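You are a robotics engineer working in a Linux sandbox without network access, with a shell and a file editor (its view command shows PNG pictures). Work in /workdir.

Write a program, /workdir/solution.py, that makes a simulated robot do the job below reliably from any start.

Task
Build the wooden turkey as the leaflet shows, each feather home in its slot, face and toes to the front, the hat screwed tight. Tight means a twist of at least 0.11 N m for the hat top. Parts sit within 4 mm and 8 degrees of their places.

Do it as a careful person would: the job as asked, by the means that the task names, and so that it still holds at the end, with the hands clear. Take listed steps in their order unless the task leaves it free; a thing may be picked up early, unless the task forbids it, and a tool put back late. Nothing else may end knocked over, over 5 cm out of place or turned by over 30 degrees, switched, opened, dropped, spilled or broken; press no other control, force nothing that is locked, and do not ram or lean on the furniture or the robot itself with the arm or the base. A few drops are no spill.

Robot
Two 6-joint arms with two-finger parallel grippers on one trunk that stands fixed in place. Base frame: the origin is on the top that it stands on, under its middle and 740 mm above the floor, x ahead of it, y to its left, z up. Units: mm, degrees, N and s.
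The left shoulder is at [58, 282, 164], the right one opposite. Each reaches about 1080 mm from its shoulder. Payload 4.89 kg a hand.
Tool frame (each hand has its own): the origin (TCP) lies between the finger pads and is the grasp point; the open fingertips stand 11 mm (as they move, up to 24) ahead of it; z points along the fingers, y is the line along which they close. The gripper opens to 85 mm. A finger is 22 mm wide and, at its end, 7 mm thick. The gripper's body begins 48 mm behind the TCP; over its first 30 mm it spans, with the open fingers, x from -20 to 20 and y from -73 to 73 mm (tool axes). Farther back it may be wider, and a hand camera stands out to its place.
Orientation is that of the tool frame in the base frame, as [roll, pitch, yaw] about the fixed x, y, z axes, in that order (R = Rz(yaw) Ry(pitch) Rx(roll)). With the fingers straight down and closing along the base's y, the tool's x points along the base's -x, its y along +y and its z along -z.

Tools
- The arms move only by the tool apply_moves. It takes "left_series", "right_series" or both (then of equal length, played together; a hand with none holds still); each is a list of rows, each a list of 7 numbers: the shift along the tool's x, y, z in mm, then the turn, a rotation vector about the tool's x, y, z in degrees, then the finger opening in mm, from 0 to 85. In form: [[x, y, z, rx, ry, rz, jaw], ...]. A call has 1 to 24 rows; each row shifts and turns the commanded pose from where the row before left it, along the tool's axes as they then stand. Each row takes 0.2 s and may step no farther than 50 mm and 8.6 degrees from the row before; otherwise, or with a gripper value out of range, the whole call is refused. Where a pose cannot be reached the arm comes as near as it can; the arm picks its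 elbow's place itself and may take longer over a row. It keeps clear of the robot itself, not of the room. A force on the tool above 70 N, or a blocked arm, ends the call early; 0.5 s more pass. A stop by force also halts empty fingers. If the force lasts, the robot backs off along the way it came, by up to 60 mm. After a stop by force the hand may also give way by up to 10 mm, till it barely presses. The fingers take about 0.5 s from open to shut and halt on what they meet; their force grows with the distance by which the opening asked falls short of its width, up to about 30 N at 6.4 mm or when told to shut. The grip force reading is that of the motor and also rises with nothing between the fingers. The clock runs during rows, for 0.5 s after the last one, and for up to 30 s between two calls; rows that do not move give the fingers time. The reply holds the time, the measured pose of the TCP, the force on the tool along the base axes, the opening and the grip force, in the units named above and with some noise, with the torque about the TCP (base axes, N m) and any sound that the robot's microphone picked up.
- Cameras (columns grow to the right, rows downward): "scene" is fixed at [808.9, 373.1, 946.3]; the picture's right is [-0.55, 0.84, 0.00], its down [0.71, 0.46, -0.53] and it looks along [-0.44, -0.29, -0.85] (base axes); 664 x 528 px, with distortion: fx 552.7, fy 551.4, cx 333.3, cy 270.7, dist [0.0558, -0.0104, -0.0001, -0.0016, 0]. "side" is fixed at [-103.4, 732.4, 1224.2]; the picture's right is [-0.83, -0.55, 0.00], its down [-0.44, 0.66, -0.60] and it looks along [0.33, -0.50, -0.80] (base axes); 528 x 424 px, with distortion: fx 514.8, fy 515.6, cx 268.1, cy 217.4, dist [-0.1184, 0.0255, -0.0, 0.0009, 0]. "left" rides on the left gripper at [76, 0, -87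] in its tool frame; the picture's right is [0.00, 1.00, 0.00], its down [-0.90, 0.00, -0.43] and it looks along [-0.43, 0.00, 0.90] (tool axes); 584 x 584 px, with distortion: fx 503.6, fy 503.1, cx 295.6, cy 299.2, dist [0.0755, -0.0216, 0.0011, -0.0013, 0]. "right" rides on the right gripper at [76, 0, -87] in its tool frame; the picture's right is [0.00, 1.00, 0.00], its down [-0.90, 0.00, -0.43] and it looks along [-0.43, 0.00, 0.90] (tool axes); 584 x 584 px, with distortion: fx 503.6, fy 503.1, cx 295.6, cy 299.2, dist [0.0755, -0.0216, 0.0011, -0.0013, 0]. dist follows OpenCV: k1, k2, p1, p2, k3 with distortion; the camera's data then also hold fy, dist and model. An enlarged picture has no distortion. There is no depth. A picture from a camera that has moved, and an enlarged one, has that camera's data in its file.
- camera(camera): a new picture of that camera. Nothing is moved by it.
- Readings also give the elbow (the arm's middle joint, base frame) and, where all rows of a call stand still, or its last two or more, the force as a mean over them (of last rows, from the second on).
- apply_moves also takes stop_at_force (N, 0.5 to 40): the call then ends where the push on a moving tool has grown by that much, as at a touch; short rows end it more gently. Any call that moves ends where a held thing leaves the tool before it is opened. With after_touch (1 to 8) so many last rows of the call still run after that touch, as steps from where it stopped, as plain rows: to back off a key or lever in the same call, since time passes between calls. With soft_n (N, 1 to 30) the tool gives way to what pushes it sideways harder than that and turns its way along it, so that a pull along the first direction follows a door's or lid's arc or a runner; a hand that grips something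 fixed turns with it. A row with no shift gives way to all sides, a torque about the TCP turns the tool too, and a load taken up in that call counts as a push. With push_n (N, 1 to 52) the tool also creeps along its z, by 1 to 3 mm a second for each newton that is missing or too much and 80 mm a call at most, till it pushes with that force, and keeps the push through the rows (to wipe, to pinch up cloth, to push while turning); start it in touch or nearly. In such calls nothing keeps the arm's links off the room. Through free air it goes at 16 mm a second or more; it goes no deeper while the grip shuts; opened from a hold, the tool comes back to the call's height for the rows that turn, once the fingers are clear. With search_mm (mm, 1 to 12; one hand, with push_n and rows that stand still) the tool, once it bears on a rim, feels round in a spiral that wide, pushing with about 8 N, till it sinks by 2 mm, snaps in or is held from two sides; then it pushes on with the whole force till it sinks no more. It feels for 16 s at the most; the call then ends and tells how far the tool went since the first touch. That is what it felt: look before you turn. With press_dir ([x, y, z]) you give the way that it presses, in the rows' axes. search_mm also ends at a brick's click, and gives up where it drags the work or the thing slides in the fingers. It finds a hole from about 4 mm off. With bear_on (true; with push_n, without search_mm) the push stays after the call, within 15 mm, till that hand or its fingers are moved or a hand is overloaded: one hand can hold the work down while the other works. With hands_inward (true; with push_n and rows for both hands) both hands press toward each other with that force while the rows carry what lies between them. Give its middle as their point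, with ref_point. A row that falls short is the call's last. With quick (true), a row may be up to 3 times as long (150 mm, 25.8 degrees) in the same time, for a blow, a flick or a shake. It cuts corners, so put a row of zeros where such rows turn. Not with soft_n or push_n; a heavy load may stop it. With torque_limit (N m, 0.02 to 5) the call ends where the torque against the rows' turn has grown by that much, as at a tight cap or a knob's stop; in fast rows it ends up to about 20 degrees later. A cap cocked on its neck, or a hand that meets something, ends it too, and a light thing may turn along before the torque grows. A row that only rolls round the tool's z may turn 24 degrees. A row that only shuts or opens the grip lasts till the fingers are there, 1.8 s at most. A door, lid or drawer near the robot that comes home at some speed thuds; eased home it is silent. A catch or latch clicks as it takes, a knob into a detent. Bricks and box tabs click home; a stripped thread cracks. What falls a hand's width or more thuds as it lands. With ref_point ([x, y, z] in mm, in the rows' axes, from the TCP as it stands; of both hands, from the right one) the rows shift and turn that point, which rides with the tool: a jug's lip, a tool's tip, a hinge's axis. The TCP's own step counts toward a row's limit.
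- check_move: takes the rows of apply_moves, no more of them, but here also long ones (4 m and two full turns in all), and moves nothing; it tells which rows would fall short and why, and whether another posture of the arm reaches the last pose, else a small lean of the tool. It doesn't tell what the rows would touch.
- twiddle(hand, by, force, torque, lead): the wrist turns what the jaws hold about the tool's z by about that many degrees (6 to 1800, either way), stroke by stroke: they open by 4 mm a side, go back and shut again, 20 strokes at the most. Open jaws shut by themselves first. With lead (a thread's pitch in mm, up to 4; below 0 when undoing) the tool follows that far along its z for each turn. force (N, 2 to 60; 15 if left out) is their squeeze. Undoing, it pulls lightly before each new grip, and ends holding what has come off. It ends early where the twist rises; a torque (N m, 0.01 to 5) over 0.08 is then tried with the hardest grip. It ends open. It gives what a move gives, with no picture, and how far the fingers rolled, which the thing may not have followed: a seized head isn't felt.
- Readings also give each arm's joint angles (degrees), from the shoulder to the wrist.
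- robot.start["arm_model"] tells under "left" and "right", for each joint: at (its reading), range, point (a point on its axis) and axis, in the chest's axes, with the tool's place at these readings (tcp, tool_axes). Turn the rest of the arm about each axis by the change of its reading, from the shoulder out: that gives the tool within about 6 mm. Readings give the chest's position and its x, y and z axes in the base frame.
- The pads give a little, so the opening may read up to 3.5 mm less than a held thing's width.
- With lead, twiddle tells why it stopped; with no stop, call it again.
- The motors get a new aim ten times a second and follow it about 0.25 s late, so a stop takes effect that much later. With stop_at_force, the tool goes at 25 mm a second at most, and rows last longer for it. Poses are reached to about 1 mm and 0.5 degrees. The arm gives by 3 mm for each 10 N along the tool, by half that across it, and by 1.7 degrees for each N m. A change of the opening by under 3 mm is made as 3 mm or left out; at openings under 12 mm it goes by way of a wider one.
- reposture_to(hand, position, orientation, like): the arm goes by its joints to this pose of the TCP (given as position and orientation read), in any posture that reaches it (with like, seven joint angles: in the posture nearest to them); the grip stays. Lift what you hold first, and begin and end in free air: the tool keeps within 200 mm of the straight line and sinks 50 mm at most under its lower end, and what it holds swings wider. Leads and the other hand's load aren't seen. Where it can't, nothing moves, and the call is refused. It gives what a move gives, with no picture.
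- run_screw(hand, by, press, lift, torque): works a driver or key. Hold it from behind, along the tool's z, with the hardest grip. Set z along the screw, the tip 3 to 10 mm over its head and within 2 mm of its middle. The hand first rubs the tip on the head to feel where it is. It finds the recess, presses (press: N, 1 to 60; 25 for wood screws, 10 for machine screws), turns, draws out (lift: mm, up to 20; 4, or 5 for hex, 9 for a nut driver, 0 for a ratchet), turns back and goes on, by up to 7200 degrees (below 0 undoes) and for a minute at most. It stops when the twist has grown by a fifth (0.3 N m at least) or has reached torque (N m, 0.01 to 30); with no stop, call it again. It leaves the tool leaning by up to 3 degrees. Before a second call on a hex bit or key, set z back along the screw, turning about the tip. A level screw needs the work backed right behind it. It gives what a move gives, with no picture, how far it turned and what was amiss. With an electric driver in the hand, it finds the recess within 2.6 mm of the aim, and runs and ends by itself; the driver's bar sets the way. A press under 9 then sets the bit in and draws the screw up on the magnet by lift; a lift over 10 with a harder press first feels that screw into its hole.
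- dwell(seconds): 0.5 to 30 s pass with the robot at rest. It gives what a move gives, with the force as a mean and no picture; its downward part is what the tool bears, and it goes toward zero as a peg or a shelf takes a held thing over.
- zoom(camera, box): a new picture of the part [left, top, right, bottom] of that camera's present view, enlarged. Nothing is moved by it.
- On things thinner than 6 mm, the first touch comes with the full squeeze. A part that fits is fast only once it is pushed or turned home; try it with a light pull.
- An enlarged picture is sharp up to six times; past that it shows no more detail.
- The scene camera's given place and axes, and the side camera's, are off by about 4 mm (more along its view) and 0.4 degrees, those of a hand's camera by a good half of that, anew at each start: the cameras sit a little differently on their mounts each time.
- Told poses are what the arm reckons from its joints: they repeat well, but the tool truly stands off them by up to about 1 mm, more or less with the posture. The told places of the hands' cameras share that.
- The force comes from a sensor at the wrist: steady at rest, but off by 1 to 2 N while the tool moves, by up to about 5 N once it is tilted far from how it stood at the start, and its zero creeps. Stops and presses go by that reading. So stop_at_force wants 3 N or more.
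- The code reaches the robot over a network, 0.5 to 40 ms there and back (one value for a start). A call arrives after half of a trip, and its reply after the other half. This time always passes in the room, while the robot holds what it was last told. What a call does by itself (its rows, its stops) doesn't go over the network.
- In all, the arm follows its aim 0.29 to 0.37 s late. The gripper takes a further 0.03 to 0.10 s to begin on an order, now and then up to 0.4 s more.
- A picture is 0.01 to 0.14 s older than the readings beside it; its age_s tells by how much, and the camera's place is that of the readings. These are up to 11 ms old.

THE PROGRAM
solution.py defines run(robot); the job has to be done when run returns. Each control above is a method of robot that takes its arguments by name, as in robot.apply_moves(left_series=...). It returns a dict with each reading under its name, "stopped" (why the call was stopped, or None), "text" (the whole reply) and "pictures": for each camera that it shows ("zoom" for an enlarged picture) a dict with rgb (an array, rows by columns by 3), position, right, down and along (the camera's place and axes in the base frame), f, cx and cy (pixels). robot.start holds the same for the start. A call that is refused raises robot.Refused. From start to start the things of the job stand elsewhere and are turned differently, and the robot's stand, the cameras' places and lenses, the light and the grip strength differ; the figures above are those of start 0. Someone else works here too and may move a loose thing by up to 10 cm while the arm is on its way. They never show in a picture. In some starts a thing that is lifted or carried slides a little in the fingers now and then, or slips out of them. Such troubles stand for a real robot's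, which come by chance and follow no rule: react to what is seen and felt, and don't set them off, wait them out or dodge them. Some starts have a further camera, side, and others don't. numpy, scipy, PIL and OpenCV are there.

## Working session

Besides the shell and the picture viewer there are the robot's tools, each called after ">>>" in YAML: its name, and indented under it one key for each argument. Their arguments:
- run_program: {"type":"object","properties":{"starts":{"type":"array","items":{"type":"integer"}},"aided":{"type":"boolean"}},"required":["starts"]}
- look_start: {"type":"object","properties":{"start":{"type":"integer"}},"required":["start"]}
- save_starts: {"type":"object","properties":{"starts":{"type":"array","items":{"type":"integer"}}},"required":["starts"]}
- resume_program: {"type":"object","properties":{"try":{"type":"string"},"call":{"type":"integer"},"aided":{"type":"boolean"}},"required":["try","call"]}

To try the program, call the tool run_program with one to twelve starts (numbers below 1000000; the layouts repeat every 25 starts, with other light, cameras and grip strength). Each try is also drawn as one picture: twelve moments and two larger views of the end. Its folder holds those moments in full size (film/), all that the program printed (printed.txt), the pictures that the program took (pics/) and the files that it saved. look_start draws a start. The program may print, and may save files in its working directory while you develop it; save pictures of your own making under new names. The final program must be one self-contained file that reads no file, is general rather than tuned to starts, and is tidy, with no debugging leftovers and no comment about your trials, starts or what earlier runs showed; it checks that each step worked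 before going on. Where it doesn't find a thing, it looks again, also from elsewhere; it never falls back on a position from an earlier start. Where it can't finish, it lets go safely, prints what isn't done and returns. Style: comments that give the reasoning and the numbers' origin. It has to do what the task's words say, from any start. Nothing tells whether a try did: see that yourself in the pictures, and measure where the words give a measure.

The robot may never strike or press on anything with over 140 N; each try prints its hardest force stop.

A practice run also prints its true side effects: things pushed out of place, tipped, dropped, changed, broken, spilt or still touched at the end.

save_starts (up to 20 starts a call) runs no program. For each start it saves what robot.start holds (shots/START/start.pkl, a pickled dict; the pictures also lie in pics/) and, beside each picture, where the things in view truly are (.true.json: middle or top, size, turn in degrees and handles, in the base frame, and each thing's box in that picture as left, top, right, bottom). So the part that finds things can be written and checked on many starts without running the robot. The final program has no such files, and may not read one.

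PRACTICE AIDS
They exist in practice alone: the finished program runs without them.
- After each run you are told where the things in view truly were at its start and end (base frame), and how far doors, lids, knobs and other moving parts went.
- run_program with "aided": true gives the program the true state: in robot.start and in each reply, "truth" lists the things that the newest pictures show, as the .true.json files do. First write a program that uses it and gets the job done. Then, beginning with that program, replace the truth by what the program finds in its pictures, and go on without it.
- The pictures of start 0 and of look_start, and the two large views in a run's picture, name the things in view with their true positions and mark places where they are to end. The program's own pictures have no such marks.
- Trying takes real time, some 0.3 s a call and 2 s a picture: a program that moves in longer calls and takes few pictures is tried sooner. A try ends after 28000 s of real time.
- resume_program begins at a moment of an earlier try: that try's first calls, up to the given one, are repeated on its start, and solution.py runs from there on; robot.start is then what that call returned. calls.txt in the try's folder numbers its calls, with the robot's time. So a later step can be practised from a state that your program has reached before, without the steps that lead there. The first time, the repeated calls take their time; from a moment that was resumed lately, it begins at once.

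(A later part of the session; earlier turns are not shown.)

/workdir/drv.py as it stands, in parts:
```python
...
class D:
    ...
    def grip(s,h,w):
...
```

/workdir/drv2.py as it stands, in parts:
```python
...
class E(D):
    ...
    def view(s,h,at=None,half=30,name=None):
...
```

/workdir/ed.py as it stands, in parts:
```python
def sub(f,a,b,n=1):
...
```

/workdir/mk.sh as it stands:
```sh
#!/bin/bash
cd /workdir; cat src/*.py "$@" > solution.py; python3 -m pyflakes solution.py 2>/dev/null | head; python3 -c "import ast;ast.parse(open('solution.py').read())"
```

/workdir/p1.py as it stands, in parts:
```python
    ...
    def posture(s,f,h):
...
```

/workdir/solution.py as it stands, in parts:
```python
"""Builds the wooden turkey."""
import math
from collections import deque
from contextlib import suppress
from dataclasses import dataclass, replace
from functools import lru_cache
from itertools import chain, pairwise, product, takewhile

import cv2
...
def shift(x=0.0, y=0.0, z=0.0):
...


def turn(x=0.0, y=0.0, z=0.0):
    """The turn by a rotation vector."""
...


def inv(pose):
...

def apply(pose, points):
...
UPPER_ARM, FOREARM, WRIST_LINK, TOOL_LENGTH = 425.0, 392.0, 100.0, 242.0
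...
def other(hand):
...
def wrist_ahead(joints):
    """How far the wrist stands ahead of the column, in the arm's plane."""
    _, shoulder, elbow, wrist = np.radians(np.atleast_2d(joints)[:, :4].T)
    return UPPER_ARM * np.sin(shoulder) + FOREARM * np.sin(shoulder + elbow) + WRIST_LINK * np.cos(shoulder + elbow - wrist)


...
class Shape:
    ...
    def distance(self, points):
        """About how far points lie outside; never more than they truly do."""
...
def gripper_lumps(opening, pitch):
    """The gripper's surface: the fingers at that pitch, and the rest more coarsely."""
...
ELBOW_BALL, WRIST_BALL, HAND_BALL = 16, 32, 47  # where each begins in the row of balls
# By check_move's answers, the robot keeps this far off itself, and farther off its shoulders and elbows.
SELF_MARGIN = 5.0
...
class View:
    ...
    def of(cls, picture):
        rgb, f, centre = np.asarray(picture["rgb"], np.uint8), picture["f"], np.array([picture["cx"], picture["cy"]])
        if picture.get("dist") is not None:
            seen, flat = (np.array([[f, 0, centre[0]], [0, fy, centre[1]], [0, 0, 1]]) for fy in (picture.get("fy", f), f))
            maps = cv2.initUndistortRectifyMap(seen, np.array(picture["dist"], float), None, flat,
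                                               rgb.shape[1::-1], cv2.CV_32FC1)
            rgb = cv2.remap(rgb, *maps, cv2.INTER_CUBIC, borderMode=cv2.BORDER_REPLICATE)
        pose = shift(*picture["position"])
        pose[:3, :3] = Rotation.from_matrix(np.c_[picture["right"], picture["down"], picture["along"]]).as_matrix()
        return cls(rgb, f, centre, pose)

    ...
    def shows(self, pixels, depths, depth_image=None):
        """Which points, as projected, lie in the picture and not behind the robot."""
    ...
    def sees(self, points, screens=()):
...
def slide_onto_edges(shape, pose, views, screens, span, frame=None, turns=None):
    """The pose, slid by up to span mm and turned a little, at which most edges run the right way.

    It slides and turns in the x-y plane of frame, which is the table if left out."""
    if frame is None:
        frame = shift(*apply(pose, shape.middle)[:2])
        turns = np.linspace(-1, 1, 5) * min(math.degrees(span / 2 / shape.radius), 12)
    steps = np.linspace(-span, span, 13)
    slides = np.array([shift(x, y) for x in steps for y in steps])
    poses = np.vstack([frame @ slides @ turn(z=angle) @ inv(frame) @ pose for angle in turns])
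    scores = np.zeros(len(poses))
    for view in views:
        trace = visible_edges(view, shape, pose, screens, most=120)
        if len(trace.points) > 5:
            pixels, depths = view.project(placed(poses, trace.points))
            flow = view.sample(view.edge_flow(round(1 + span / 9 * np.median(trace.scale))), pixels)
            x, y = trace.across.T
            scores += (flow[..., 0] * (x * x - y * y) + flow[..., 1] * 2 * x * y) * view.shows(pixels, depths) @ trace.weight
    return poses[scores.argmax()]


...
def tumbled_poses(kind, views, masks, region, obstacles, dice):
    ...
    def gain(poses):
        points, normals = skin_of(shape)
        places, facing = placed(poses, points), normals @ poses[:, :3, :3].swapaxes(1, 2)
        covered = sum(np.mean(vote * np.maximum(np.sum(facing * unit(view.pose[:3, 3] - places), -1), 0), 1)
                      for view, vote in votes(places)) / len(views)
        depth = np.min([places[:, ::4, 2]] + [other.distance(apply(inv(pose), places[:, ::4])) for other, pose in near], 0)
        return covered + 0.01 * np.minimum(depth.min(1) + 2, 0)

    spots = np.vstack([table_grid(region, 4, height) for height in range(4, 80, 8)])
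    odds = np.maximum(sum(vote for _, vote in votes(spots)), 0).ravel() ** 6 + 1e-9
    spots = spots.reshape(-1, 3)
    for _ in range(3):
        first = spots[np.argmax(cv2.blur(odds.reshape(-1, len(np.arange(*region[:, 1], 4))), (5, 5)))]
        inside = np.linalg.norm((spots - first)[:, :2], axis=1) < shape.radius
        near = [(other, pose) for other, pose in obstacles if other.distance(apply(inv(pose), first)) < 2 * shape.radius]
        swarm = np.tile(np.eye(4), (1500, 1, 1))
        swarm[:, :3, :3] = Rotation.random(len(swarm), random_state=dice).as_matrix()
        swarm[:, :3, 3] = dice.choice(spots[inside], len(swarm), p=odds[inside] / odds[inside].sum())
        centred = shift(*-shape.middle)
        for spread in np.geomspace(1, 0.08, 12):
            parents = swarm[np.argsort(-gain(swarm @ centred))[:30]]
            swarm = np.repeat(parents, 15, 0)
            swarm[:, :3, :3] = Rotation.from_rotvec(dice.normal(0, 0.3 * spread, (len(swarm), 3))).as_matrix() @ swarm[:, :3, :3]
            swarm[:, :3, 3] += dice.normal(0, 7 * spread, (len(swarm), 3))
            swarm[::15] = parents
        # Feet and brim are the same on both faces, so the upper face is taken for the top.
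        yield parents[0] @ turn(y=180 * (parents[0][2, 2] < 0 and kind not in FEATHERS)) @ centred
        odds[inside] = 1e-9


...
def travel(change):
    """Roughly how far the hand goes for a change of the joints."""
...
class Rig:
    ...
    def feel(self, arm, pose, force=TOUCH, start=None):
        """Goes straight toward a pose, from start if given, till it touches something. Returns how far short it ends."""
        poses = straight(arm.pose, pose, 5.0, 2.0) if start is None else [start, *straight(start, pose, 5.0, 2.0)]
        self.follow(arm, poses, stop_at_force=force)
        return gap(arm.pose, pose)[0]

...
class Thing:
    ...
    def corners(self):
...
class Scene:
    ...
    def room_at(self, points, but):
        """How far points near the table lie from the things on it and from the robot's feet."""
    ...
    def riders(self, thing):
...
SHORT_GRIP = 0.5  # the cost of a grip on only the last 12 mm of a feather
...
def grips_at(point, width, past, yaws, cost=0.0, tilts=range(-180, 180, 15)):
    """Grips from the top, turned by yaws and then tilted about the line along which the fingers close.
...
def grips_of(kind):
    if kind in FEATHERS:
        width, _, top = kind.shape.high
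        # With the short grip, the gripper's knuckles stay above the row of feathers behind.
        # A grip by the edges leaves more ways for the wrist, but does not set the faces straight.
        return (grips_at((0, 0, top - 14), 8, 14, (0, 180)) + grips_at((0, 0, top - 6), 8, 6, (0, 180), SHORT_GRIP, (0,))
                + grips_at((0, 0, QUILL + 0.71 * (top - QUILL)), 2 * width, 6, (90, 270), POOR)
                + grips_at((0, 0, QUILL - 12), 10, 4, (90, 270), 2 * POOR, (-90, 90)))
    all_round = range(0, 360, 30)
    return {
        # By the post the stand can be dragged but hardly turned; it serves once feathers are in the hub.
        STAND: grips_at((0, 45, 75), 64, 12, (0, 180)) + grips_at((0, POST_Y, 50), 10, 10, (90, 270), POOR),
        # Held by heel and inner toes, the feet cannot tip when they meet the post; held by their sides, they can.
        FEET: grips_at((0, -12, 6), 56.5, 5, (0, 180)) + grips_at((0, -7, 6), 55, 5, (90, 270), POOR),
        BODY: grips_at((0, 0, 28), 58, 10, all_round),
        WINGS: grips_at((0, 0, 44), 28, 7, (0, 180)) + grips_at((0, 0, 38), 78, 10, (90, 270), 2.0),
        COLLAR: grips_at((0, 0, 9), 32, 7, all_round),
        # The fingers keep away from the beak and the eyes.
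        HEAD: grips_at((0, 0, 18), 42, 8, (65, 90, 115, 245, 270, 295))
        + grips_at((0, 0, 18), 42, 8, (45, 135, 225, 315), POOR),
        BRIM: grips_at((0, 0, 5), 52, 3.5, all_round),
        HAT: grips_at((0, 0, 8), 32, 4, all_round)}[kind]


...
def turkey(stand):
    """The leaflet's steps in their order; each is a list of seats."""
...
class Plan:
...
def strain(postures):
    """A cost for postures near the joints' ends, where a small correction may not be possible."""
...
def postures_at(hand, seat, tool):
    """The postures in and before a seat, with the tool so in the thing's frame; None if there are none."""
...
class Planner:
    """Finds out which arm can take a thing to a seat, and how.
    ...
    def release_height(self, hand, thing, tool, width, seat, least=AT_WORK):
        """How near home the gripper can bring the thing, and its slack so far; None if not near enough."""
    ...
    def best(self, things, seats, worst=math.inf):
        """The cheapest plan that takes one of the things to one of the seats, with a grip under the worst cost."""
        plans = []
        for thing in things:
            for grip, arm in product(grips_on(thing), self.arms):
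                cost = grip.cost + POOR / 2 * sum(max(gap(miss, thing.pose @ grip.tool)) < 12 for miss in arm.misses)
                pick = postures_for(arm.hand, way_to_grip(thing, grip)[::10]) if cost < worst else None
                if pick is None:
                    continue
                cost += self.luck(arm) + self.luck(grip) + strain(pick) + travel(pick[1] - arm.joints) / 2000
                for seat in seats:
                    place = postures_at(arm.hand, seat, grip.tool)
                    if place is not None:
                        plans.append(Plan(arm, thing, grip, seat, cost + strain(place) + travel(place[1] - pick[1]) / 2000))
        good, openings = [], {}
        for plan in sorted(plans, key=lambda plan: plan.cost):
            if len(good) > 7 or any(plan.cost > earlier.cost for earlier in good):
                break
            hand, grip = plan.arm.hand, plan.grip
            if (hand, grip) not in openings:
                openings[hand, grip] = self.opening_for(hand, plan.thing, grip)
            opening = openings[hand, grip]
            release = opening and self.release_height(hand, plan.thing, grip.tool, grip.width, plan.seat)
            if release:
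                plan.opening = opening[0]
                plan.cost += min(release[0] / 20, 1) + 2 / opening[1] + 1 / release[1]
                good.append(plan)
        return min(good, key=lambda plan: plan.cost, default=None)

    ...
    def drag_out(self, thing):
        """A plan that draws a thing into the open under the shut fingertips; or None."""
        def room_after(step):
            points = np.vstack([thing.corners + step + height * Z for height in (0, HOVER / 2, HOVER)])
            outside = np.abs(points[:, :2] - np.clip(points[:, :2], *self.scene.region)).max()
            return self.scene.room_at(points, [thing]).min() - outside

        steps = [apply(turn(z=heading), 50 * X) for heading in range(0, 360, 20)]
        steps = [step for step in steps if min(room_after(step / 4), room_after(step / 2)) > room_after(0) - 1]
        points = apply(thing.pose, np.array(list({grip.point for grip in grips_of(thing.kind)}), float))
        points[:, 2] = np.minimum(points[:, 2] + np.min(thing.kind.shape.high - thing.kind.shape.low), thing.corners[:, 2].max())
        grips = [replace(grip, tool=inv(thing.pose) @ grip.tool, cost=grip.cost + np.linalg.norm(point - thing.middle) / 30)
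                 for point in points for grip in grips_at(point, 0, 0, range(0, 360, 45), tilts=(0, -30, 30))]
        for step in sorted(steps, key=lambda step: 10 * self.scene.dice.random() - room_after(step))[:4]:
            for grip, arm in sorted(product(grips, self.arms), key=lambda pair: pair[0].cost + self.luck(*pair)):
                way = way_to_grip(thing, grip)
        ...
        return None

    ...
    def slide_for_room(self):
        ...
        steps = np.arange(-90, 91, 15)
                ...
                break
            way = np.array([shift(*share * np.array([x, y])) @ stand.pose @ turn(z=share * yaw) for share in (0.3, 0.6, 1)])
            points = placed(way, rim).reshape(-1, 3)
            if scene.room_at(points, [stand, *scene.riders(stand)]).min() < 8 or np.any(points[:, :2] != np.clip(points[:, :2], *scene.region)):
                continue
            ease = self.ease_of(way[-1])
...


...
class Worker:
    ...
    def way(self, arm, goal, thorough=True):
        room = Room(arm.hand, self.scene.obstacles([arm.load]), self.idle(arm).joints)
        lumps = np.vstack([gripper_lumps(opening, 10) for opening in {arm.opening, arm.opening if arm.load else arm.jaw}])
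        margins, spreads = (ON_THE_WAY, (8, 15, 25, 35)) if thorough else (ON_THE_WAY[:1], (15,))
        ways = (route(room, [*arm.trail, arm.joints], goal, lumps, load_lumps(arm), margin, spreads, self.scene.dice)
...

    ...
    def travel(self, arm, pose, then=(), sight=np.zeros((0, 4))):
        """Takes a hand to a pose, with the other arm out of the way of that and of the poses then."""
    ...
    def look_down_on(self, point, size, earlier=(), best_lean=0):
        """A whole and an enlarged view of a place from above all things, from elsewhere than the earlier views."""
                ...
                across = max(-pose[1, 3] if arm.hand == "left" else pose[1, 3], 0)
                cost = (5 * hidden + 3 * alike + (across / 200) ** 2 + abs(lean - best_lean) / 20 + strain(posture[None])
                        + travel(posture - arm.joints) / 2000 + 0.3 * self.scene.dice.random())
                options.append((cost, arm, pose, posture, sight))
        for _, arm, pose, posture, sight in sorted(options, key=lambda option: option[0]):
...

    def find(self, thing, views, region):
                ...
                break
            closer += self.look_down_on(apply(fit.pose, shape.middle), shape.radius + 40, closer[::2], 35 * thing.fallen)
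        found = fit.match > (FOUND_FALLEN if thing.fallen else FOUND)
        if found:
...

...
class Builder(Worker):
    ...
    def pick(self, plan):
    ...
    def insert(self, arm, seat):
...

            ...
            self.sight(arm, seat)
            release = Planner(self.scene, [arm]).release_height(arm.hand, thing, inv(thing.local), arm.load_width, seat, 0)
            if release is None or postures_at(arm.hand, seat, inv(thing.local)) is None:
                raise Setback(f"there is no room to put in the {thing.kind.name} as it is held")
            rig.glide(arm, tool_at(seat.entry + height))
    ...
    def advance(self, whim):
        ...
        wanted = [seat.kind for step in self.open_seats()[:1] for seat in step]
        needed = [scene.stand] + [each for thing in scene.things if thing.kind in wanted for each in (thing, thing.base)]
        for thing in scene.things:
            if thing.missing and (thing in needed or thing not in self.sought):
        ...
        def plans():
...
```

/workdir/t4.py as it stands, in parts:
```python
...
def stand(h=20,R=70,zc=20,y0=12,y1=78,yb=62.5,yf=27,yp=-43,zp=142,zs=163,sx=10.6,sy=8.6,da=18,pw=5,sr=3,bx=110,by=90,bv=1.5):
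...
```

```bash
cd /workdir && rm -rf src_v6 && cp -r src src_v6 && cat ed.py && cat > /tmp/tidy.py <<'EOF'
import sys
sys.path.insert(0, '/workdir')
from ed import sub
sub('a_', '"""Builds the wooden turkey."""', '''"""Builds the wooden turkey.

The hands' cameras survey the table, and each thing is found by its colours and then measured by fitting
a model of its edges. For each part in the leaflet's order, a planner picks the arm and the grip that are
free at both ends of the way. The part and its seat are measured together just before they meet, the part
is lowered by feel, and a last picture has to show it home. Any step that fails raises a Setback, after
which the program looks again and plans anew from what it then sees.
"""''')
sub('b_', '''    return UPPER_ARM * np.sin(shoulder) + FOREARM * np.sin(shoulder + elbow) + WRIST_LINK * np.cos(shoulder + elbow - wrist)
''', '''    return (UPPER_ARM * np.sin(shoulder) + FOREARM * np.sin(shoulder + elbow)
            + WRIST_LINK * np.cos(shoulder + elbow - wrist))
''')
sub('d_z', '''# By check_move's answers, the robot keeps this far off itself, and farther off its shoulders and elbows.''',
 '''# The robot keeps this far off itself, and farther off its shoulders and elbows (gauged with check_move).''')
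sub('e_', '''            seen, flat = (np.array([[f, 0, centre[0]], [0, fy, centre[1]], [0, 0, 1]]) for fy in (picture.get("fy", f), f))
''', '''            seen, flat = (np.array([[f, 0, centre[0]], [0, fy, centre[1]], [0, 0, 1]])
                          for fy in (picture.get("fy", f), f))
''')
sub('f_', '''            scores += (flow[..., 0] * (x * x - y * y) + flow[..., 1] * 2 * x * y) * view.shows(pixels, depths) @ trace.weight
''', '''            agreement = flow[..., 0] * (x * x - y * y) + flow[..., 1] * 2 * x * y
            scores += agreement * view.shows(pixels, depths) @ trace.weight
''')
sub('f_', '''        depth = np.min([places[:, ::4, 2]] + [other.distance(apply(inv(pose), places[:, ::4])) for other, pose in near], 0)
''', '''        some = places[:, ::4]
        depth = np.min([some[..., 2]] + [body.distance(apply(inv(pose), some)) for body, pose in near], 0)
''')
sub('f_', '''        near = [(other, pose) for other, pose in obstacles if other.distance(apply(inv(pose), first)) < 2 * shape.radius]
''', '''        near = [(body, pose) for body, pose in obstacles if body.distance(apply(inv(pose), first)) < 2 * shape.radius]
''')
sub('f_', '''            swarm[:, :3, :3] = Rotation.from_rotvec(dice.normal(0, 0.3 * spread, (len(swarm), 3))).as_matrix() @ swarm[:, :3, :3]
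''', '''            twists = Rotation.from_rotvec(dice.normal(0, 0.3 * spread, (len(swarm), 3)))
            swarm[:, :3, :3] = twists.as_matrix() @ swarm[:, :3, :3]
''')
sub('h_', '''        """Goes straight toward a pose, from start if given, till it touches something. Returns how far short it ends."""
''', '''        """Goes straight toward a pose, from start if given, till it touches. Returns how far short it ends."""
''')
sub('j_', '''        return (grips_at((0, 0, top - 14), 8, 14, (0, 180)) + grips_at((0, 0, top - 6), 8, 6, (0, 180), SHORT_GRIP, (0,))
''', '''        return (grips_at((0, 0, top - 14), 8, 14, (0, 180))
                + grips_at((0, 0, top - 6), 8, 6, (0, 180), SHORT_GRIP, (0,))
''')
sub('j_', '''                        plans.append(Plan(arm, thing, grip, seat, cost + strain(place) + travel(place[1] - pick[1]) / 2000))
''', '''                        onward = strain(place) + travel(place[1] - pick[1]) / 2000
                        plans.append(Plan(arm, thing, grip, seat, cost + onward))
''')
sub('j_', '''        points[:, 2] = np.minimum(points[:, 2] + np.min(thing.kind.shape.high - thing.kind.shape.low), thing.corners[:, 2].max())
        grips = [replace(grip, tool=inv(thing.pose) @ grip.tool, cost=grip.cost + np.linalg.norm(point - thing.middle) / 30)
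''', '''        thickness = np.min(thing.kind.shape.high - thing.kind.shape.low)
        points[:, 2] = np.minimum(points[:, 2] + thickness, thing.corners[:, 2].max())
        grips = [replace(grip, tool=inv(thing.pose) @ grip.tool,
                         cost=grip.cost + np.linalg.norm(point - thing.middle) / 30)
''')
sub('j_', '''            way = np.array([shift(*share * np.array([x, y])) @ stand.pose @ turn(z=share * yaw) for share in (0.3, 0.6, 1)])
''', '''            way = np.array([shift(share * x, share * y) @ stand.pose @ turn(z=share * yaw) for share in (0.3, 0.6, 1)])
''')
sub('j_', '''            if scene.room_at(points, [stand, *scene.riders(stand)]).min() < 8 or np.any(points[:, :2] != np.clip(points[:, :2], *scene.region)):
''', '''            off_table = np.any(points[:, :2] != np.clip(points[:, :2], *scene.region))
            if off_table or scene.room_at(points, [stand, *scene.riders(stand)]).min() < 8:
''')
sub('k_', '''        lumps = np.vstack([gripper_lumps(opening, 10) for opening in {arm.opening, arm.opening if arm.load else arm.jaw}])
''', '''        openings = {arm.opening, arm.opening if arm.load else arm.jaw}
        lumps = np.vstack([gripper_lumps(opening, 10) for opening in openings])
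''')
sub('k_', '''                cost = (5 * hidden + 3 * alike + (across / 200) ** 2 + abs(lean - best_lean) / 20 + strain(posture[None])
                        + travel(posture - arm.joints) / 2000 + 0.3 * self.scene.dice.random())
''', '''                cost = (5 * hidden + 3 * alike + (across / 200) ** 2 + abs(lean - best_lean) / 20
                        + strain(posture[None]) + travel(posture - arm.joints) / 2000 + 0.3 * self.scene.dice.random())
''')
sub('k_', '''            closer += self.look_down_on(apply(fit.pose, shape.middle), shape.radius + 40, closer[::2], 35 * thing.fallen)
''', '''            middle = apply(fit.pose, shape.middle)
            closer += self.look_down_on(middle, shape.radius + 40, closer[::2], 35 * thing.fallen)
''')
sub('l_', '''            release = Planner(self.scene, [arm]).release_height(arm.hand, thing, inv(thing.local), arm.load_width, seat, 0)
            if release is None or postures_at(arm.hand, seat, inv(thing.local)) is None:
''', '''            tool = inv(thing.local)
            release = Planner(self.scene, [arm]).release_height(arm.hand, thing, tool, arm.load_width, seat, 0)
            if release is None or postures_at(arm.hand, seat, tool) is None:
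''')
sub('l_', '''        needed = [scene.stand] + [each for thing in scene.things if thing.kind in wanted for each in (thing, thing.base)]
''', '''        due = [thing for thing in scene.things if thing.kind in wanted]
        needed = [scene.stand, *due, *(thing.base for thing in due)]
''')
EOF
python3 /tmp/tidy.py && awk 'length>120 {print FILENAME": "FNR}' src/*.py; diff -r src_v6 src | grep -c '^[<>]'; ./mk.sh; grep -n -i -E "\b(trial|run [0-9]|start [0-9]|layout|debug|TODO|XXX)\b" solution.py; grep -n -E "open\(|pickle|import os|sleep" solution.py; wc solution.py
```

```text
def sub(f,a,b,n=1):
    import glob
    f=glob.glob('/workdir/src/'+f+'*.py')[0] if not f.endswith('.py') else '/workdir/'+f
    s=open(f).read(); assert s.count(a)>=1,(f,a); assert n==0 or s.count(a)==1,('many',f,a); open(f,'w').write(s.replace(a,b))
65
  2519  16204 128472 solution.py
```

```bash
cd /workdir && export OMP_NUM_THREADS=1 OPENBLAS_NUM_THREADS=1 && timeout 560 python3 sim2.py 0 13 2>&1 | tail -30; pkill -f sim2.py
```

```text
1 (501,81;-170) OK 13s rows 1371 slide(47,36)
0 (246,83;-91) OK 13s rows 1463 slide(15,0)
2 (370,-87;13) OK 11s rows 1409 
3 (191,19;-90) OK 15s rows 1498 slide(30,0) relay:short purple
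5 (167,65;-92) OK 11s rows 1341 slide(54,-24)
6 (367,-0;96) OK 9s rows 1278 
4 (228,-117;-168) OK 26s rows 1667 slide(15,0) relay:hat
7 (382,145;-95) OK 12s rows 1566 relay:long red show
8 (232,-34;-170) OK 10s rows 1375 
9 (268,79;-85) OK 9s rows 1343 slide(15,0)
10 (289,-29;-90) OK 10s rows 1323 
12 (401,-122;89) OK 20s rows 1505 relay:feet relay:hat
11 (298,121;-89) OK 26s rows 1314 relay:short purple
```

>>> run_program:
  starts: [13,14,15,16,17,18]

```text
start 13: the program ran to its end; ended at 768 s after 454 calls; force stops 0; side effects: none; picture: runs/042_start13/film.png
truly, at the start (base frame, mm): turkey stand middle [217.0, 101.0, 81.0], turned -3.0 degrees; red feather middle [345.0, 255.0, 75.0], turned -86.0 degrees; orange feather middle [334.0, 423.0, 75.0], turned -86.0 degrees; yellow feather middle [403.0, 343.0, 75.0], turned -86.0 degrees; green feather middle [341.0, 311.0, 75.0], turned -86.0 degrees; yellow feather middle [407.0, 287.0, 75.0], turned -86.0 degrees; orange feather middle [338.0, 367.0, 75.0], turned -86.0 degrees; red feather middle [400.0, 399.0, 75.0], turned -86.0 degrees; purple feather middle [399.0, -151.0, 51.0], turned -74.0 degrees; cream feather middle [331.0, -145.0, 51.0], turned -74.0 degrees; blue feather middle [386.0, -105.0, 51.0], turned -74.0 degrees; blue feather middle [318.0, -99.0, 51.0], turned -74.0 degrees; cream feather middle [413.0, -197.0, 51.0], turned -74.0 degrees; purple feather middle [344.0, -192.0, 51.0], turned -74.0 degrees; orange feet middle [210.0, -76.0, 5.0], turned 44.0 degrees; turkey body middle [241.0, -342.0, 28.0], turned -16.0 degrees
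truly, at the end (base frame, mm): turkey stand middle [218.0, 102.0, 81.0], turned -3.0 degrees; red feather middle [127.0, 170.0, 87.0], turned 177.0 degrees; orange feather middle [290.0, 163.0, 113.0], turned 177.0 degrees; yellow feather middle [258.0, 164.0, 129.0], turned 177.0 degrees; green feather middle [221.0, 165.0, 136.0], turned 177.0 degrees; yellow feather middle [184.0, 168.0, 129.0], turned -3.0 degrees; orange feather middle [152.0, 170.0, 113.0], turned -3.0 degrees; red feather middle [315.0, 160.0, 87.0], turned 177.0 degrees; purple feather middle [154.0, 133.0, 84.0], turned 177.0 degrees; cream feather middle [177.0, 131.0, 102.0], turned -3.0 degrees; blue feather middle [204.0, 130.0, 111.0], turned -3.0 degrees; blue feather middle [235.0, 128.0, 111.0], turned -3.0 degrees; cream feather middle [262.0, 127.0, 102.0], turned -3.0 degrees; purple feather middle [285.0, 126.0, 84.0], turned -3.0 degrees; orange feet middle [216.0, 46.0, 25.0], turned -2.0 degrees; turkey body middle [216.0, 59.0, 58.0], turned -2.0 degrees
Trying again: the collar has been moved.
The turkey is built and its hat is tight.

start 14: the program ran to its end; ended at 733 s after 464 calls; force stops 0; side effects: none; picture: runs/042_start14/film.png
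truly, at the start (base frame, mm): turkey stand middle [285.0, 45.0, 81.0], turned -85.0 degrees; red feather middle [321.0, 262.0, 75.0], turned -108.0 degrees; orange feather middle [372.0, 422.0, 75.0], turned -108.0 degrees; yellow feather middle [407.0, 323.0, 75.0], turned -108.0 degrees; green feather middle [338.0, 315.0, 75.0], turned -108.0 degrees; yellow feather middle [390.0, 269.0, 75.0], turned -108.0 degrees; orange feather middle [355.0, 369.0, 75.0], turned -108.0 degrees; red feather middle [424.0, 376.0, 75.0], turned -108.0 degrees; purple feather middle [423.0, -226.0, 51.0], turned -82.0 degrees; cream feather middle [356.0, -211.0, 51.0], turned -82.0 degrees; blue feather middle [417.0, -179.0, 51.0], turned -82.0 degrees; blue feather middle [350.0, -163.0, 51.0], turned -82.0 degrees; cream feather middle [429.0, -274.0, 51.0], turned -82.0 degrees; purple feather middle [363.0, -259.0, 51.0], turned -82.0 degrees; orange feet middle [508.0, 62.0, 5.0], turned -69.0 degrees; turkey body middle [125.0, -111.0, 28.0], turned -174.0 degrees
truly, at the end (base frame, mm): turkey stand middle [284.0, 47.0, 81.0], turned -87.0 degrees; red feather middle [352.0, -43.0, 87.0], turned 93.0 degrees; orange feather middle [351.0, -18.0, 113.0], turned 93.0 degrees; yellow feather middle [349.0, 14.0, 129.0], turned -87.0 degrees; green feather middle [346.0, 51.0, 136.0], turned -87.0 degrees; yellow feather middle [345.0, 88.0, 129.0], turned -87.0 degrees; orange feather middle [344.0, 120.0, 113.0], turned -87.0 degrees; red feather middle [341.0, 145.0, 87.0], turned -87.0 degrees; purple feather middle [307.0, 114.0, 84.0], turned -87.0 degrees; cream feather middle [308.0, 91.0, 102.0], turned -87.0 degrees; blue feather middle [311.0, 33.0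, 111.0], turned -87.0 degrees; blue feather middle [310.0, 64.0, 111.0], turned -87.0 degrees; cream feather middle [313.0, 6.0, 102.0], turned -87.0 degrees; purple feather middle [315.0, -17.0, 84.0], turned -87.0 degrees; orange feet middle [228.0, 44.0, 25.0], turned -87.0 degrees; turkey body middle [241.0, 44.0, 58.0], turned -178.0 degrees
Trying again: the long red feather did not go in.
The turkey is built and its hat is tight.

start 15: the program ran to its end; ended at 820 s after 485 calls; force stops 0; side effects: none; picture: runs/042_start15/film.png
truly, at the start (base frame, mm): turkey stand middle [240.0, 102.0, 81.0], turned -92.0 degrees; red feather middle [278.0, 351.0, 75.0], turned -114.0 degrees; orange feather middle [347.0, 504.0, 75.0], turned -114.0 degrees; yellow feather middle [371.0, 401.0, 75.0], turned -114.0 degrees; green feather middle [301.0, 402.0, 75.0], turned -114.0 degrees; yellow feather middle [348.0, 350.0, 75.0], turned -114.0 degrees; orange feather middle [324.0, 453.0, 75.0], turned -114.0 degrees; red feather middle [394.0, 452.0, 75.0], turned -114.0 degrees; purple feather middle [383.0, -178.0, 51.0], turned -89.0 degrees; cream feather middle [318.0, -156.0, 51.0], turned -89.0 degrees; blue feather middle [382.0, -130.0, 51.0], turned -89.0 degrees; blue feather middle [317.0, -108.0, 51.0], turned -89.0 degrees; cream feather middle [384.0, -226.0, 51.0], turned -89.0 degrees; purple feather middle [320.0, -204.0, 51.0], turned -89.0 degrees; orange feet middle [449.0, 50.0, 5.0], turned 162.0 degrees; turkey body middle [105.0, -203.0, 28.0], turned -62.0 degrees
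truly, at the end (base frame, mm): turkey stand middle [240.0, 97.0, 81.0], turned -102.0 degrees; red feather middle [282.0, -8.0, 87.0], turned 78.0 degrees; orange feather middle [289.0, 16.0, 113.0], turned 78.0 degrees; yellow feather middle [295.0, 47.0, 129.0], turned 78.0 degrees; green feather middle [302.0, 84.0, 136.0], turned -102.0 degrees; yellow feather middle [311.0, 120.0, 129.0], turned -102.0 degrees; orange feather middle [318.0, 152.0, 113.0], turned -102.0 degrees; red feather middle [321.0, 177.0, 87.0], turned -102.0 degrees; purple feather middle [280.0, 156.0, 84.0], turned -102.0 degrees; cream feather middle [276.0, 133.0, 102.0], turned -102.0 degrees; blue feather middle [264.0, 76.0, 111.0], turned -102.0 degrees; blue feather middle [270.0, 107.0, 111.0], turned -102.0 degrees; cream feather middle [258.0, 50.0, 102.0], turned -102.0 degrees; purple feather middle [253.0, 27.0, 84.0], turned -102.0 degrees; orange feet middle [185.0, 109.0, 25.0], turned -102.0 degrees; turkey body middle [198.0, 106.0, 58.0], turned -14.0 degrees
Trying again: the long green feather did not go in.
The turkey is built and its hat is tight.

start 16: the program ran to its end; ended at 669 s after 440 calls; force stops 0; side effects: none; picture: runs/042_start16/film.png
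truly, at the start (base frame, mm): turkey stand middle [240.0, 44.0, 81.0], turned -99.0 degrees; red feather middle [324.0, 266.0, 75.0], turned -99.0 degrees; orange feather middle [350.0, 432.0, 75.0], turned -99.0 degrees; yellow feather middle [400.0, 339.0, 75.0], turned -99.0 degrees; green feather middle [332.0, 321.0, 75.0], turned -99.0 degrees; yellow feather middle [391.0, 284.0, 75.0], turned -99.0 degrees; orange feather middle [341.0, 377.0, 75.0], turned -99.0 degrees; red feather middle [409.0, 394.0, 75.0], turned -99.0 degrees; purple feather middle [484.0, -100.0, 51.0], turned -89.0 degrees; cream feather middle [420.0, -78.0, 51.0], turned -89.0 degrees; blue feather middle [483.0, -52.0, 51.0], turned -89.0 degrees; blue feather middle [418.0, -30.0, 51.0], turned -89.0 degrees; cream feather middle [485.0, -148.0, 51.0], turned -89.0 degrees; purple feather middle [421.0, -126.0, 51.0], turned -89.0 degrees; orange feet middle [421.0, 78.0, 5.0], turned 139.0 degrees; turkey body middle [436.0, -302.0, 28.0], turned -101.0 degrees
truly, at the end (base frame, mm): turkey stand middle [240.0, 46.0, 81.0], turned -99.0 degrees; red feather middle [317.0, 129.0, 87.0], turned -99.0 degrees; orange feather middle [291.0, -33.0, 113.0], turned 81.0 degrees; yellow feather middle [296.0, -1.0, 129.0], turned -99.0 degrees; green feather middle [302.0, 35.0, 136.0], turned -99.0 degrees; yellow feather middle [308.0, 72.0, 129.0], turned 81.0 degrees; orange feather middle [314.0, 104.0, 113.0], turned -99.0 degrees; red feather middle [286.0, -58.0, 87.0], turned -99.0 degrees; purple feather middle [277.0, 106.0, 84.0], turned -99.0 degrees; cream feather middle [273.0, 83.0, 102.0], turned -99.0 degrees; blue feather middle [264.0, 26.0, 111.0],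 turned -99.0 degrees; blue feather middle [269.0, 56.0, 111.0], turned -99.0 degrees; cream feather middle [260.0, -1.0, 102.0], turned -99.0 degrees; purple feather middle [256.0, -24.0, 84.0], turned -99.0 degrees; orange feet middle [184.0, 55.0, 25.0], turned -100.0 degrees; turkey body middle [197.0, 52.0, 58.0], turned -9.0 degrees
Trying again: the long red feather did not go in.
Trying again: the long yellow feather did not go in.
Trying again: the short cream feather did not go in.
Trying again: the left arm did not get through: it fell short.
Trying again: the left arm did not get through: it fell short.
Trying again: the left arm did not get through: it fell short.
Trying again: the left arm did not get through: it fell short.
Trying again: the left arm did not get through: it fell short.
Trying again: the left arm did not get through: it fell short.
Trying again: the left arm did not get through: it fell short.
Trying again: the left arm did not get through: it fell short.
Trying again: the left arm did not get through: it fell short.
Trying again: the left arm did not get through: it fell short.
Trying again: the left arm did not get through: it fell short.
Trying again: the left arm did not get through: it fell short.
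Trying again: the left arm did not get through: it fell short.
Trying again: the left arm did not get through: it fell short.
Not done: collar, head, brim, hat.

start 17: the program ran to its end; ended at 858 s after 487 calls; force stops 0; side effects: none; picture: runs/042_start17/film.png
truly, at the start (base frame, mm): turkey stand middle [270.0, -41.0, 81.0], turned -91.0 degrees; red feather middle [358.0, 144.0, 75.0], turned -109.0 degrees; orange feather middle [413.0, 303.0, 75.0], turned -109.0 degrees; yellow feather middle [446.0, 202.0, 75.0], turned -109.0 degrees; green feather middle [376.0, 197.0, 75.0], turned -109.0 degrees; yellow feather middle [428.0, 149.0, 75.0], turned -109.0 degrees; orange feather middle [395.0, 250.0, 75.0], turned -109.0 degrees; red feather middle [464.0, 255.0, 75.0], turned -109.0 degrees; purple feather middle [444.0, -276.0, 51.0], turned -74.0 degrees; cream feather middle [376.0, -270.0, 51.0], turned -74.0 degrees; blue feather middle [431.0, -229.0, 51.0], turned -74.0 degrees; blue feather middle [363.0, -224.0, 51.0], turned -74.0 degrees; cream feather middle [458.0, -322.0, 51.0], turned -74.0 degrees; purple feather middle [389.0, -316.0, 51.0], turned -74.0 degrees; orange feet middle [242.0, -479.0, 5.0], turned 174.0 degrees; turkey body middle [107.0, -241.0, 28.0], turned -148.0 degrees
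truly, at the end (base frame, mm): turkey stand middle [266.0, -37.0, 81.0], turned -93.0 degrees; red feather middle [335.0, 53.0, 87.0], turned -93.0 degrees; orange feather middle [325.0, -110.0, 113.0], turned -93.0 degrees; yellow feather middle [326.0, -78.0, 129.0], turned -93.0 degrees; green feather middle [329.0, -41.0, 136.0], turned -93.0 degrees; yellow feather middle [331.0, -4.0, 129.0], turned -93.0 degrees; orange feather middle [333.0, 28.0, 113.0], turned -93.0 degrees; red feather middle [323.0, -135.0, 87.0], turned 87.0 degrees; purple feather middle [297.0, 27.0, 84.0], turned -93.0 degrees; cream feather middle [296.0, 4.0, 102.0], turned -93.0 degrees; blue feather middle [292.0, -54.0, 111.0], turned -93.0 degrees; blue feather middle [294.0, -23.0, 111.0], turned -93.0 degrees; cream feather middle [290.0, -81.0, 102.0], turned -93.0 degrees; purple feather middle [289.0, -104.0, 84.0], turned -93.0 degrees; orange feet middle [210.0, -33.0, 25.0], turned -95.0 degrees; turkey body middle [223.0, -34.0, 58.0], turned -93.0 degrees
Trying again: the long red feather did not go in.
Trying again: the short purple feather did not go in.
The turkey is built and its hat is tight.

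start 18: the program ran to its end; ended at 777 s after 450 calls; force stops 0; side effects: none; picture: runs/042_start18/film.png
truly, at the start (base frame, mm): turkey stand middle [368.0, 14.0, 81.0], turned 4.0 degrees; red feather middle [338.0, 161.0, 75.0], turned -90.0 degrees; orange feather middle [338.0, 329.0, 75.0], turned -90.0 degrees; yellow feather middle [402.0, 245.0, 75.0], turned -90.0 degrees; green feather middle [338.0, 217.0, 75.0], turned -90.0 degrees; yellow feather middle [402.0, 189.0, 75.0], turned -90.0 degrees; orange feather middle [338.0, 273.0, 75.0], turned -90.0 degrees; red feather middle [402.0, 301.0, 75.0], turned -90.0 degrees; purple feather middle [382.0, -306.0, 51.0], turned -100.0 degrees; cream feather middle [323.0, -272.0, 51.0], turned -100.0 degrees; blue feather middle [390.0, -259.0, 51.0], turned -100.0 degrees; blue feather middle [331.0, -225.0, 51.0], turned -100.0 degrees; cream feather middle [374.0, -354.0, 51.0], turned -100.0 degrees; purple feather middle [315.0, -319.0, 51.0], turned -100.0 degrees; orange feet middle [92.0, -116.0, 5.0], turned 162.0 degrees; turkey body middle [167.0, -302.0, 28.0], turned -128.0 degrees
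truly, at the end (base frame, mm): turkey stand middle [368.0, 14.0, 81.0], turned 4.0 degrees; red feather middle [270.0, 70.0, 87.0], turned 4.0 degrees; orange feather middle [433.0, 81.0, 113.0], turned -176.0 degrees; yellow feather middle [401.0, 79.0, 129.0], turned -176.0 degrees; green feather middle [364.0, 77.0, 136.0], turned -176.0 degrees; yellow feather middle [327.0, 73.0, 129.0], turned -176.0 degrees; orange feather middle [295.0, 72.0, 113.0], turned -176.0 degrees; red feather middle [458.0, 83.0, 87.0], turned -176.0 degrees; purple feather middle [301.0, 36.0, 84.0], turned 4.0 degrees; cream feather middle [324.0, 38.0, 102.0], turned -176.0 degrees; blue feather middle [351.0, 40.0, 111.0], turned 4.0 degrees; blue feather middle [382.0, 42.0, 111.0], turned 4.0 degrees; cream feather middle [409.0, 44.0, 102.0], turned 4.0 degrees; purple feather middle [432.0, 45.0, 84.0], turned 4.0 degrees; orange feet middle [372.0, -43.0, 25.0], turned 4.0 degrees; turkey body middle [371.0, -29.0, 58.0], turned -86.0 degrees
The turkey is built and its hat is tight.
```

```bash
cd /workdir && ls runs/042_start16 runs/042_start16/film && wc -l runs/042_start16/calls.txt && tail -50 runs/042_start16/calls.txt | cut -c1-260; ls runs/042_start16/pics | tail; cat devlog.py rs.sh lg.sh
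```

```text
runs/042_start16:
calls.txt
film
film.png
pics
printed.txt
solution.py

runs/042_start16/film:
00_0s.png
01_25s.png
02_73s.png
03_96s.png
04_129s.png
05_163s.png
06_218s.png
07_271s.png
08_338s.png
09_420s.png
10_552s.png
11_669s.png
440 runs/042_start16/calls.txt
391 571.1 s apply_moves
392 571.1 s camera
393 572.3 s apply_moves
394 573.6 s apply_moves
395 579.3 s apply_moves
396 579.3 s camera
397 580.7 s apply_moves
398 582.0 s apply_moves
399 587.0 s apply_moves
400 587.0 s camera
401 588.2 s apply_moves
402 589.5 s apply_moves
403 595.1 s apply_moves
404 595.1 s camera
405 596.3 s apply_moves
406 597.6 s apply_moves
407 602.9 s apply_moves
408 602.9 s camera
409 604.0 s apply_moves
410 605.4 s apply_moves
411 611.0 s apply_moves
412 611.0 s camera
413 612.4 s apply_moves
414 613.7 s apply_moves
415 618.9 s apply_moves
416 618.9 s camera
417 620.1 s apply_moves
418 621.4 s apply_moves
419 627.0 s apply_moves
420 627.0 s camera
421 628.2 s apply_moves
422 629.5 s apply_moves
423 635.2 s apply_moves
424 635.2 s camera
425 636.3 s apply_moves
426 637.7 s apply_moves
427 643.4 s apply_moves
428 643.5 s camera
429 644.6 s apply_moves
430 645.9 s apply_moves
431 652.1 s apply_moves
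432 652.2 s camera
433 653.3 s apply_moves
434 654.6 s apply_moves
435 661.1 s apply_moves
436 661.1 s camera
437 662.3 s apply_moves
438 663.6 s apply_moves
439 668.1 s apply_moves
440 669.3 s apply_moves
465_left.json
465_left.png
469_left.json
469_left.png
473_left.json
473_left.png
478_left.json
478_left.png
482_left.json
482_left.png


# ======== dev logging
import pickle,time as _time,traceback,sys
np.set_printoptions(precision=1,suppress=True,linewidth=200)
G={'n':0,'calls':0,'t':0,'B':None,'cpu':_time.process_time(),'f':open('log.txt','w'),'base':0}
def log(*a): print(f"[{G['calls']} {G['t']:.0f}s]",*a,file=G['f'],flush=True)
_print=print
def print(*a,**k):
    if 'file' not in k: log('SAY',*a); a=(f"[{G['calls']}]",)+a
    _print(*a,**k)
_call=Rig.call
def call(self,control,**kw):
    r=_call(self,control,**kw); G['calls']+=1; G['t']=r.get('time',G['t']); G['last']=r
    if 'left_position' in r:
        ex=[l for l in r['text'].split('\n') if l.strip() and not l.startswith(('left_','right_','chest','time','head','truth')) and 'joints allow' not in l and not l.startswith(('hardest press','stops so far'))]
        ex=[l.replace('the force on the tool changed by as much as was asked','TOUCH').replace('; the commanded pose is now the measured one','')[:300] for l in ex]
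        if ex and control not in('camera','zoom') and not(len(ex)==1 and 'TOUCH' in ex[0]): log('  !',control,' | '.join(ex))
    if r.get('truth'): G['truth']=r['truth']
    return r
Rig.call=call
def state(B):
    T=B.scene.things
    ref=lambda c: None if c is None else c.hand if isinstance(c,Arm) else T.index(c)
    return dict(things=[(t.kind.name,t.local,ref(t.carrier),t.built,t.missing) for t in T],fallen=[t.fallen for t in T],region=B.scene.region,surveys=B.surveys,
      votes={T.index(k):v for k,v in B.scene.votes.items()},
      arms={a.hand:dict(pose=a.pose,joints=a.joints,width=a.width,jaw=a.jaw,lens=a.lens,mount=a.mount,white=a.white,load=ref(a.load),load_width=a.load_width,tries=a.tries,unsure=a.unsure,way_out=a.way_out) for a in B.arms})
def restore(B,s):
    T=B.scene.things; K={t.kind.name:t.kind for t in T}
    ref=lambda c: None if c is None else B.rig.arms[c] if isinstance(c,str) else T[c]
    for t,(n,l,c,b,m) in zip(T,s['things']): t.kind,t.local,t.carrier,t.built,t.missing=K[n],l,ref(c),b,m
    for t,f in zip(T,s.get('fallen',())): t.fallen=f
    B.scene.region,B.surveys=s['region'],s['surveys']; B.scene.votes={T[k]:v for k,v in s['votes'].items()}
    for a in B.arms:
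        a.__dict__.update({k:v for k,v in s['arms'][a.hand].items() if k not in('pose','joints','width','aim','camera')}); a.load=ref(a.load)
        if 'whites' in s: a.white=s['whites'][a.hand]
_look=Rig.look
def look(self,arm,points=None,masked=True):
    v=_look(self,arm,points,masked); v.n=G['calls']; B=G['B']
    d=dict(rgb=cv2.imencode('.jpg',v.rgb,[1,96])[1],f=v.f,centre=v.centre,pose=v.pose,white=v.white,depth=cv2.imencode('.png',np.clip(v.depth,0,65535).astype(np.uint16))[1],hand=arm.hand,tool=arm.pose,width=arm.width,zoom=points is not None,
           things=[(t.kind.name,t.pose,'arm' if isinstance(t.carrier,Arm) else t.carrier and t.carrier.kind.name,t.built) for t in B.scene.known()],truth=G.get('truth'),state=state(B))
    pickle.dump(d,open(f'view{v.n:04d}.pkl','wb')); return v
Rig.look=look
def wrap(cls,name,show):
    f=getattr(cls,name)
    def g(self,*a,**k):
        pre=show(self,a,None,True)
        r=f(self,*a,**k); s=show(self,a,r,pre)
        if s: log(s)
        return r
    setattr(cls,name,g)
def P3(T): return f"({T[0,3]:.0f},{T[1,3]:.0f},{T[2,3]:.0f};{yaw_of(T):.0f}"+(f" up{T[2,2]:.2f})" if T[2,2]<.99 else ")")
wrap(Scene,'search',lambda s,a,r,p: None if p is True else f" search {a[0].kind.name} {r.match:.2f} {P3(r.pose) if r.pose is not None else ''} views {len(a[1])}")
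_scored=Scene.scored
def scored(self,thing,fit,views):
    r=_scored(self,thing,fit,views); G['score']=f'{fit.match:.2f} n{fit.count:.0f} s{r.match:.2f}'; return r
Scene.scored=scored
_fit_pose=fit_pose
def fit_pose(shape,pose,views,doubt,screens=(),reach=4.0,finest=0.25,frame=None):
    r=_fit_pose(shape,pose,views,doubt,screens,reach,finest,frame)
    c=sys._getframe(1); c=c.f_back if c.f_code.co_name=='<genexpr>' else c
    if c.f_code.co_name in('sight','show') and (frame is not None or c.f_code.co_name=='show' or gap(pose,r.pose)[0]>1.5):
        F=pose if frame is None else frame
        log(f"  {c.f_code.co_name} {'thing' if frame is not None else 'other'} {r.match:.2f} n{r.count:.0f}",step_between(F,r.pose@inv(pose)@F),f'tip {gap(pose,r.pose)[0]:.1f}')
    return r
wrap(Scene,'follow',lambda s,a,r,p: a[0].pose if p is True else f"  follow {a[0].kind.name} {r} {G['score']} {step_between(p,a[0].pose)[[0,1,5]]}")
wrap(Scene,'in_seat',lambda s,a,r,p: None if p is True else f"  in seat {a[0].kind.name} {r.match:.2f} n{r.count:.0f} {step_between(a[1][0],r.pose)}")
wrap(Builder,'show',lambda s,a,r,p: a[0].load.local if p is True else f"  SHOWN {step_between(np.eye(4),a[0].load.local@inv(p))}")
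wrap(Builder,'sink',lambda s,a,r,p: None if p is True else f"  sink {a[1].name} to {a[2]:.0f}: {r:.1f}")
wrap(Builder,'look_for',lambda s,a,r,p: log('LOOK FOR',a[0].kind.name) if p is True else f"  looked: missing {a[0].missing} {P3(a[0].pose) if a[0].base.local is not None else ''}")
wrap(Rig,'feel',lambda s,a,r,p: None if p is True else f"  feel short {r:.1f} F {a[0].force}")
wrap(Rig,'holds_twist',lambda s,a,r,p: None if p is True else f"  holds twist {r}")
wrap(Rig,'set_jaw',lambda s,a,r,p: a[0].twist if p is True else f"  jaw {a[1]:.0f} -> {a[0].width} twist before {p:.2f}")
wrap(Worker,'way',lambda s,a,r,p: _time.process_time() if p is True else (f"  way {a[0].hand} {None if r is None else len(r)} {_time.process_time()-p:.1f}s" if r is None or len(r)>3 else None))
_reach=Builder.reach
def reach(self,plan):
    log('PICK',plan.thing.kind.name,plan.arm.hand,P3(plan.thing.pose),f"for {plan.seat and plan.seat.name} grip cost {plan.grip.cost:.1f} w {plan.grip.width} open {plan.opening} cpu {_time.process_time()-G['cpu']:.0f}"); return _reach(self,plan)
Builder.reach=reach
_advance=Builder.advance
def advance(self,whim):
    pickle.dump(state(self),open(f"state{G['calls']:04d}.pkl",'wb')); return _advance(self,whim)
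Builder.advance=advance
_init=Builder.__init__
def init(self,robot):
    if 'RESUME' in globals():
        rs=[robot.camera(camera=h) for h in HANDS]; robot.start={**(robot.start if 'left_position' in robot.start else robot.dwell(seconds=0.5)),'pictures':{**rs[0]['pictures'],**rs[1]['pictures']}}
    _init(self,robot); G['B']=self
    if 'RESUME' in globals():
        restore(self,pickle.loads(RESUME[1])); G['calls']=RESUME[0]
Builder.__init__=init
wrap(Rig,'calibrate',lambda s,a,r,p: None if p is True else f" lens {a[0].hand} {step_between(np.eye(4),a[0].lens)}")
wrap(Scene,'search_fallen',lambda s,a,r,p: None if p is True else f" FALLEN {a[0].kind.name} {r.match:.2f} {P3(r.pose) if r.pose is not None else ''} views {len(a[1])}")
wrap(Builder,'slide',lambda s,a,r,p: a[0].thing.pose if p is True else f"  SLID wanted {step_between(p,a[0].seat.at(0))[[0,1,5]]} got {step_between(p,a[0].thing.pose)[[0,1,5]]}")
#!/bin/bash
# rs.sh RUN[_S] CALL [extras]: solution that resumes from the state saved at that call
cd /workdir; r=$1; case $r in *_*) d=$(printf %03d ${r%_*})_start${r#*_};; *) d=$(printf %03d $r)_*;; esac
f=$(ls runs/$d/state$(printf %04d $2).pkl) || exit 1
python3 -c "print('RESUME=($2,%r)'%open('$f','rb').read())" > /tmp/resume.py; shift; shift; ./mk.sh /tmp/resume.py devlog.py "$@"
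#!/bin/bash
# lg.sh RUN[_startS] [from] [to]: the log between two calls; runs of failed ways are folded
r=$1; case $r in *_*) d=$(printf %03d ${r%_*})_start${r#*_};; *) d=$(printf %03d $r)_*;; esac
awk -v a=${2:-0} -v b=${3:-99999} '{n=substr($1,2)+0} n>=a && n<=b { if ($0 ~ /way .* None/) {c++; next} if (c) {print "   (" c " failed ways)"; c=0} print }' /workdir/runs/$d/log.txt | cut -c1-${W:-170} | head -${H:-90}
```

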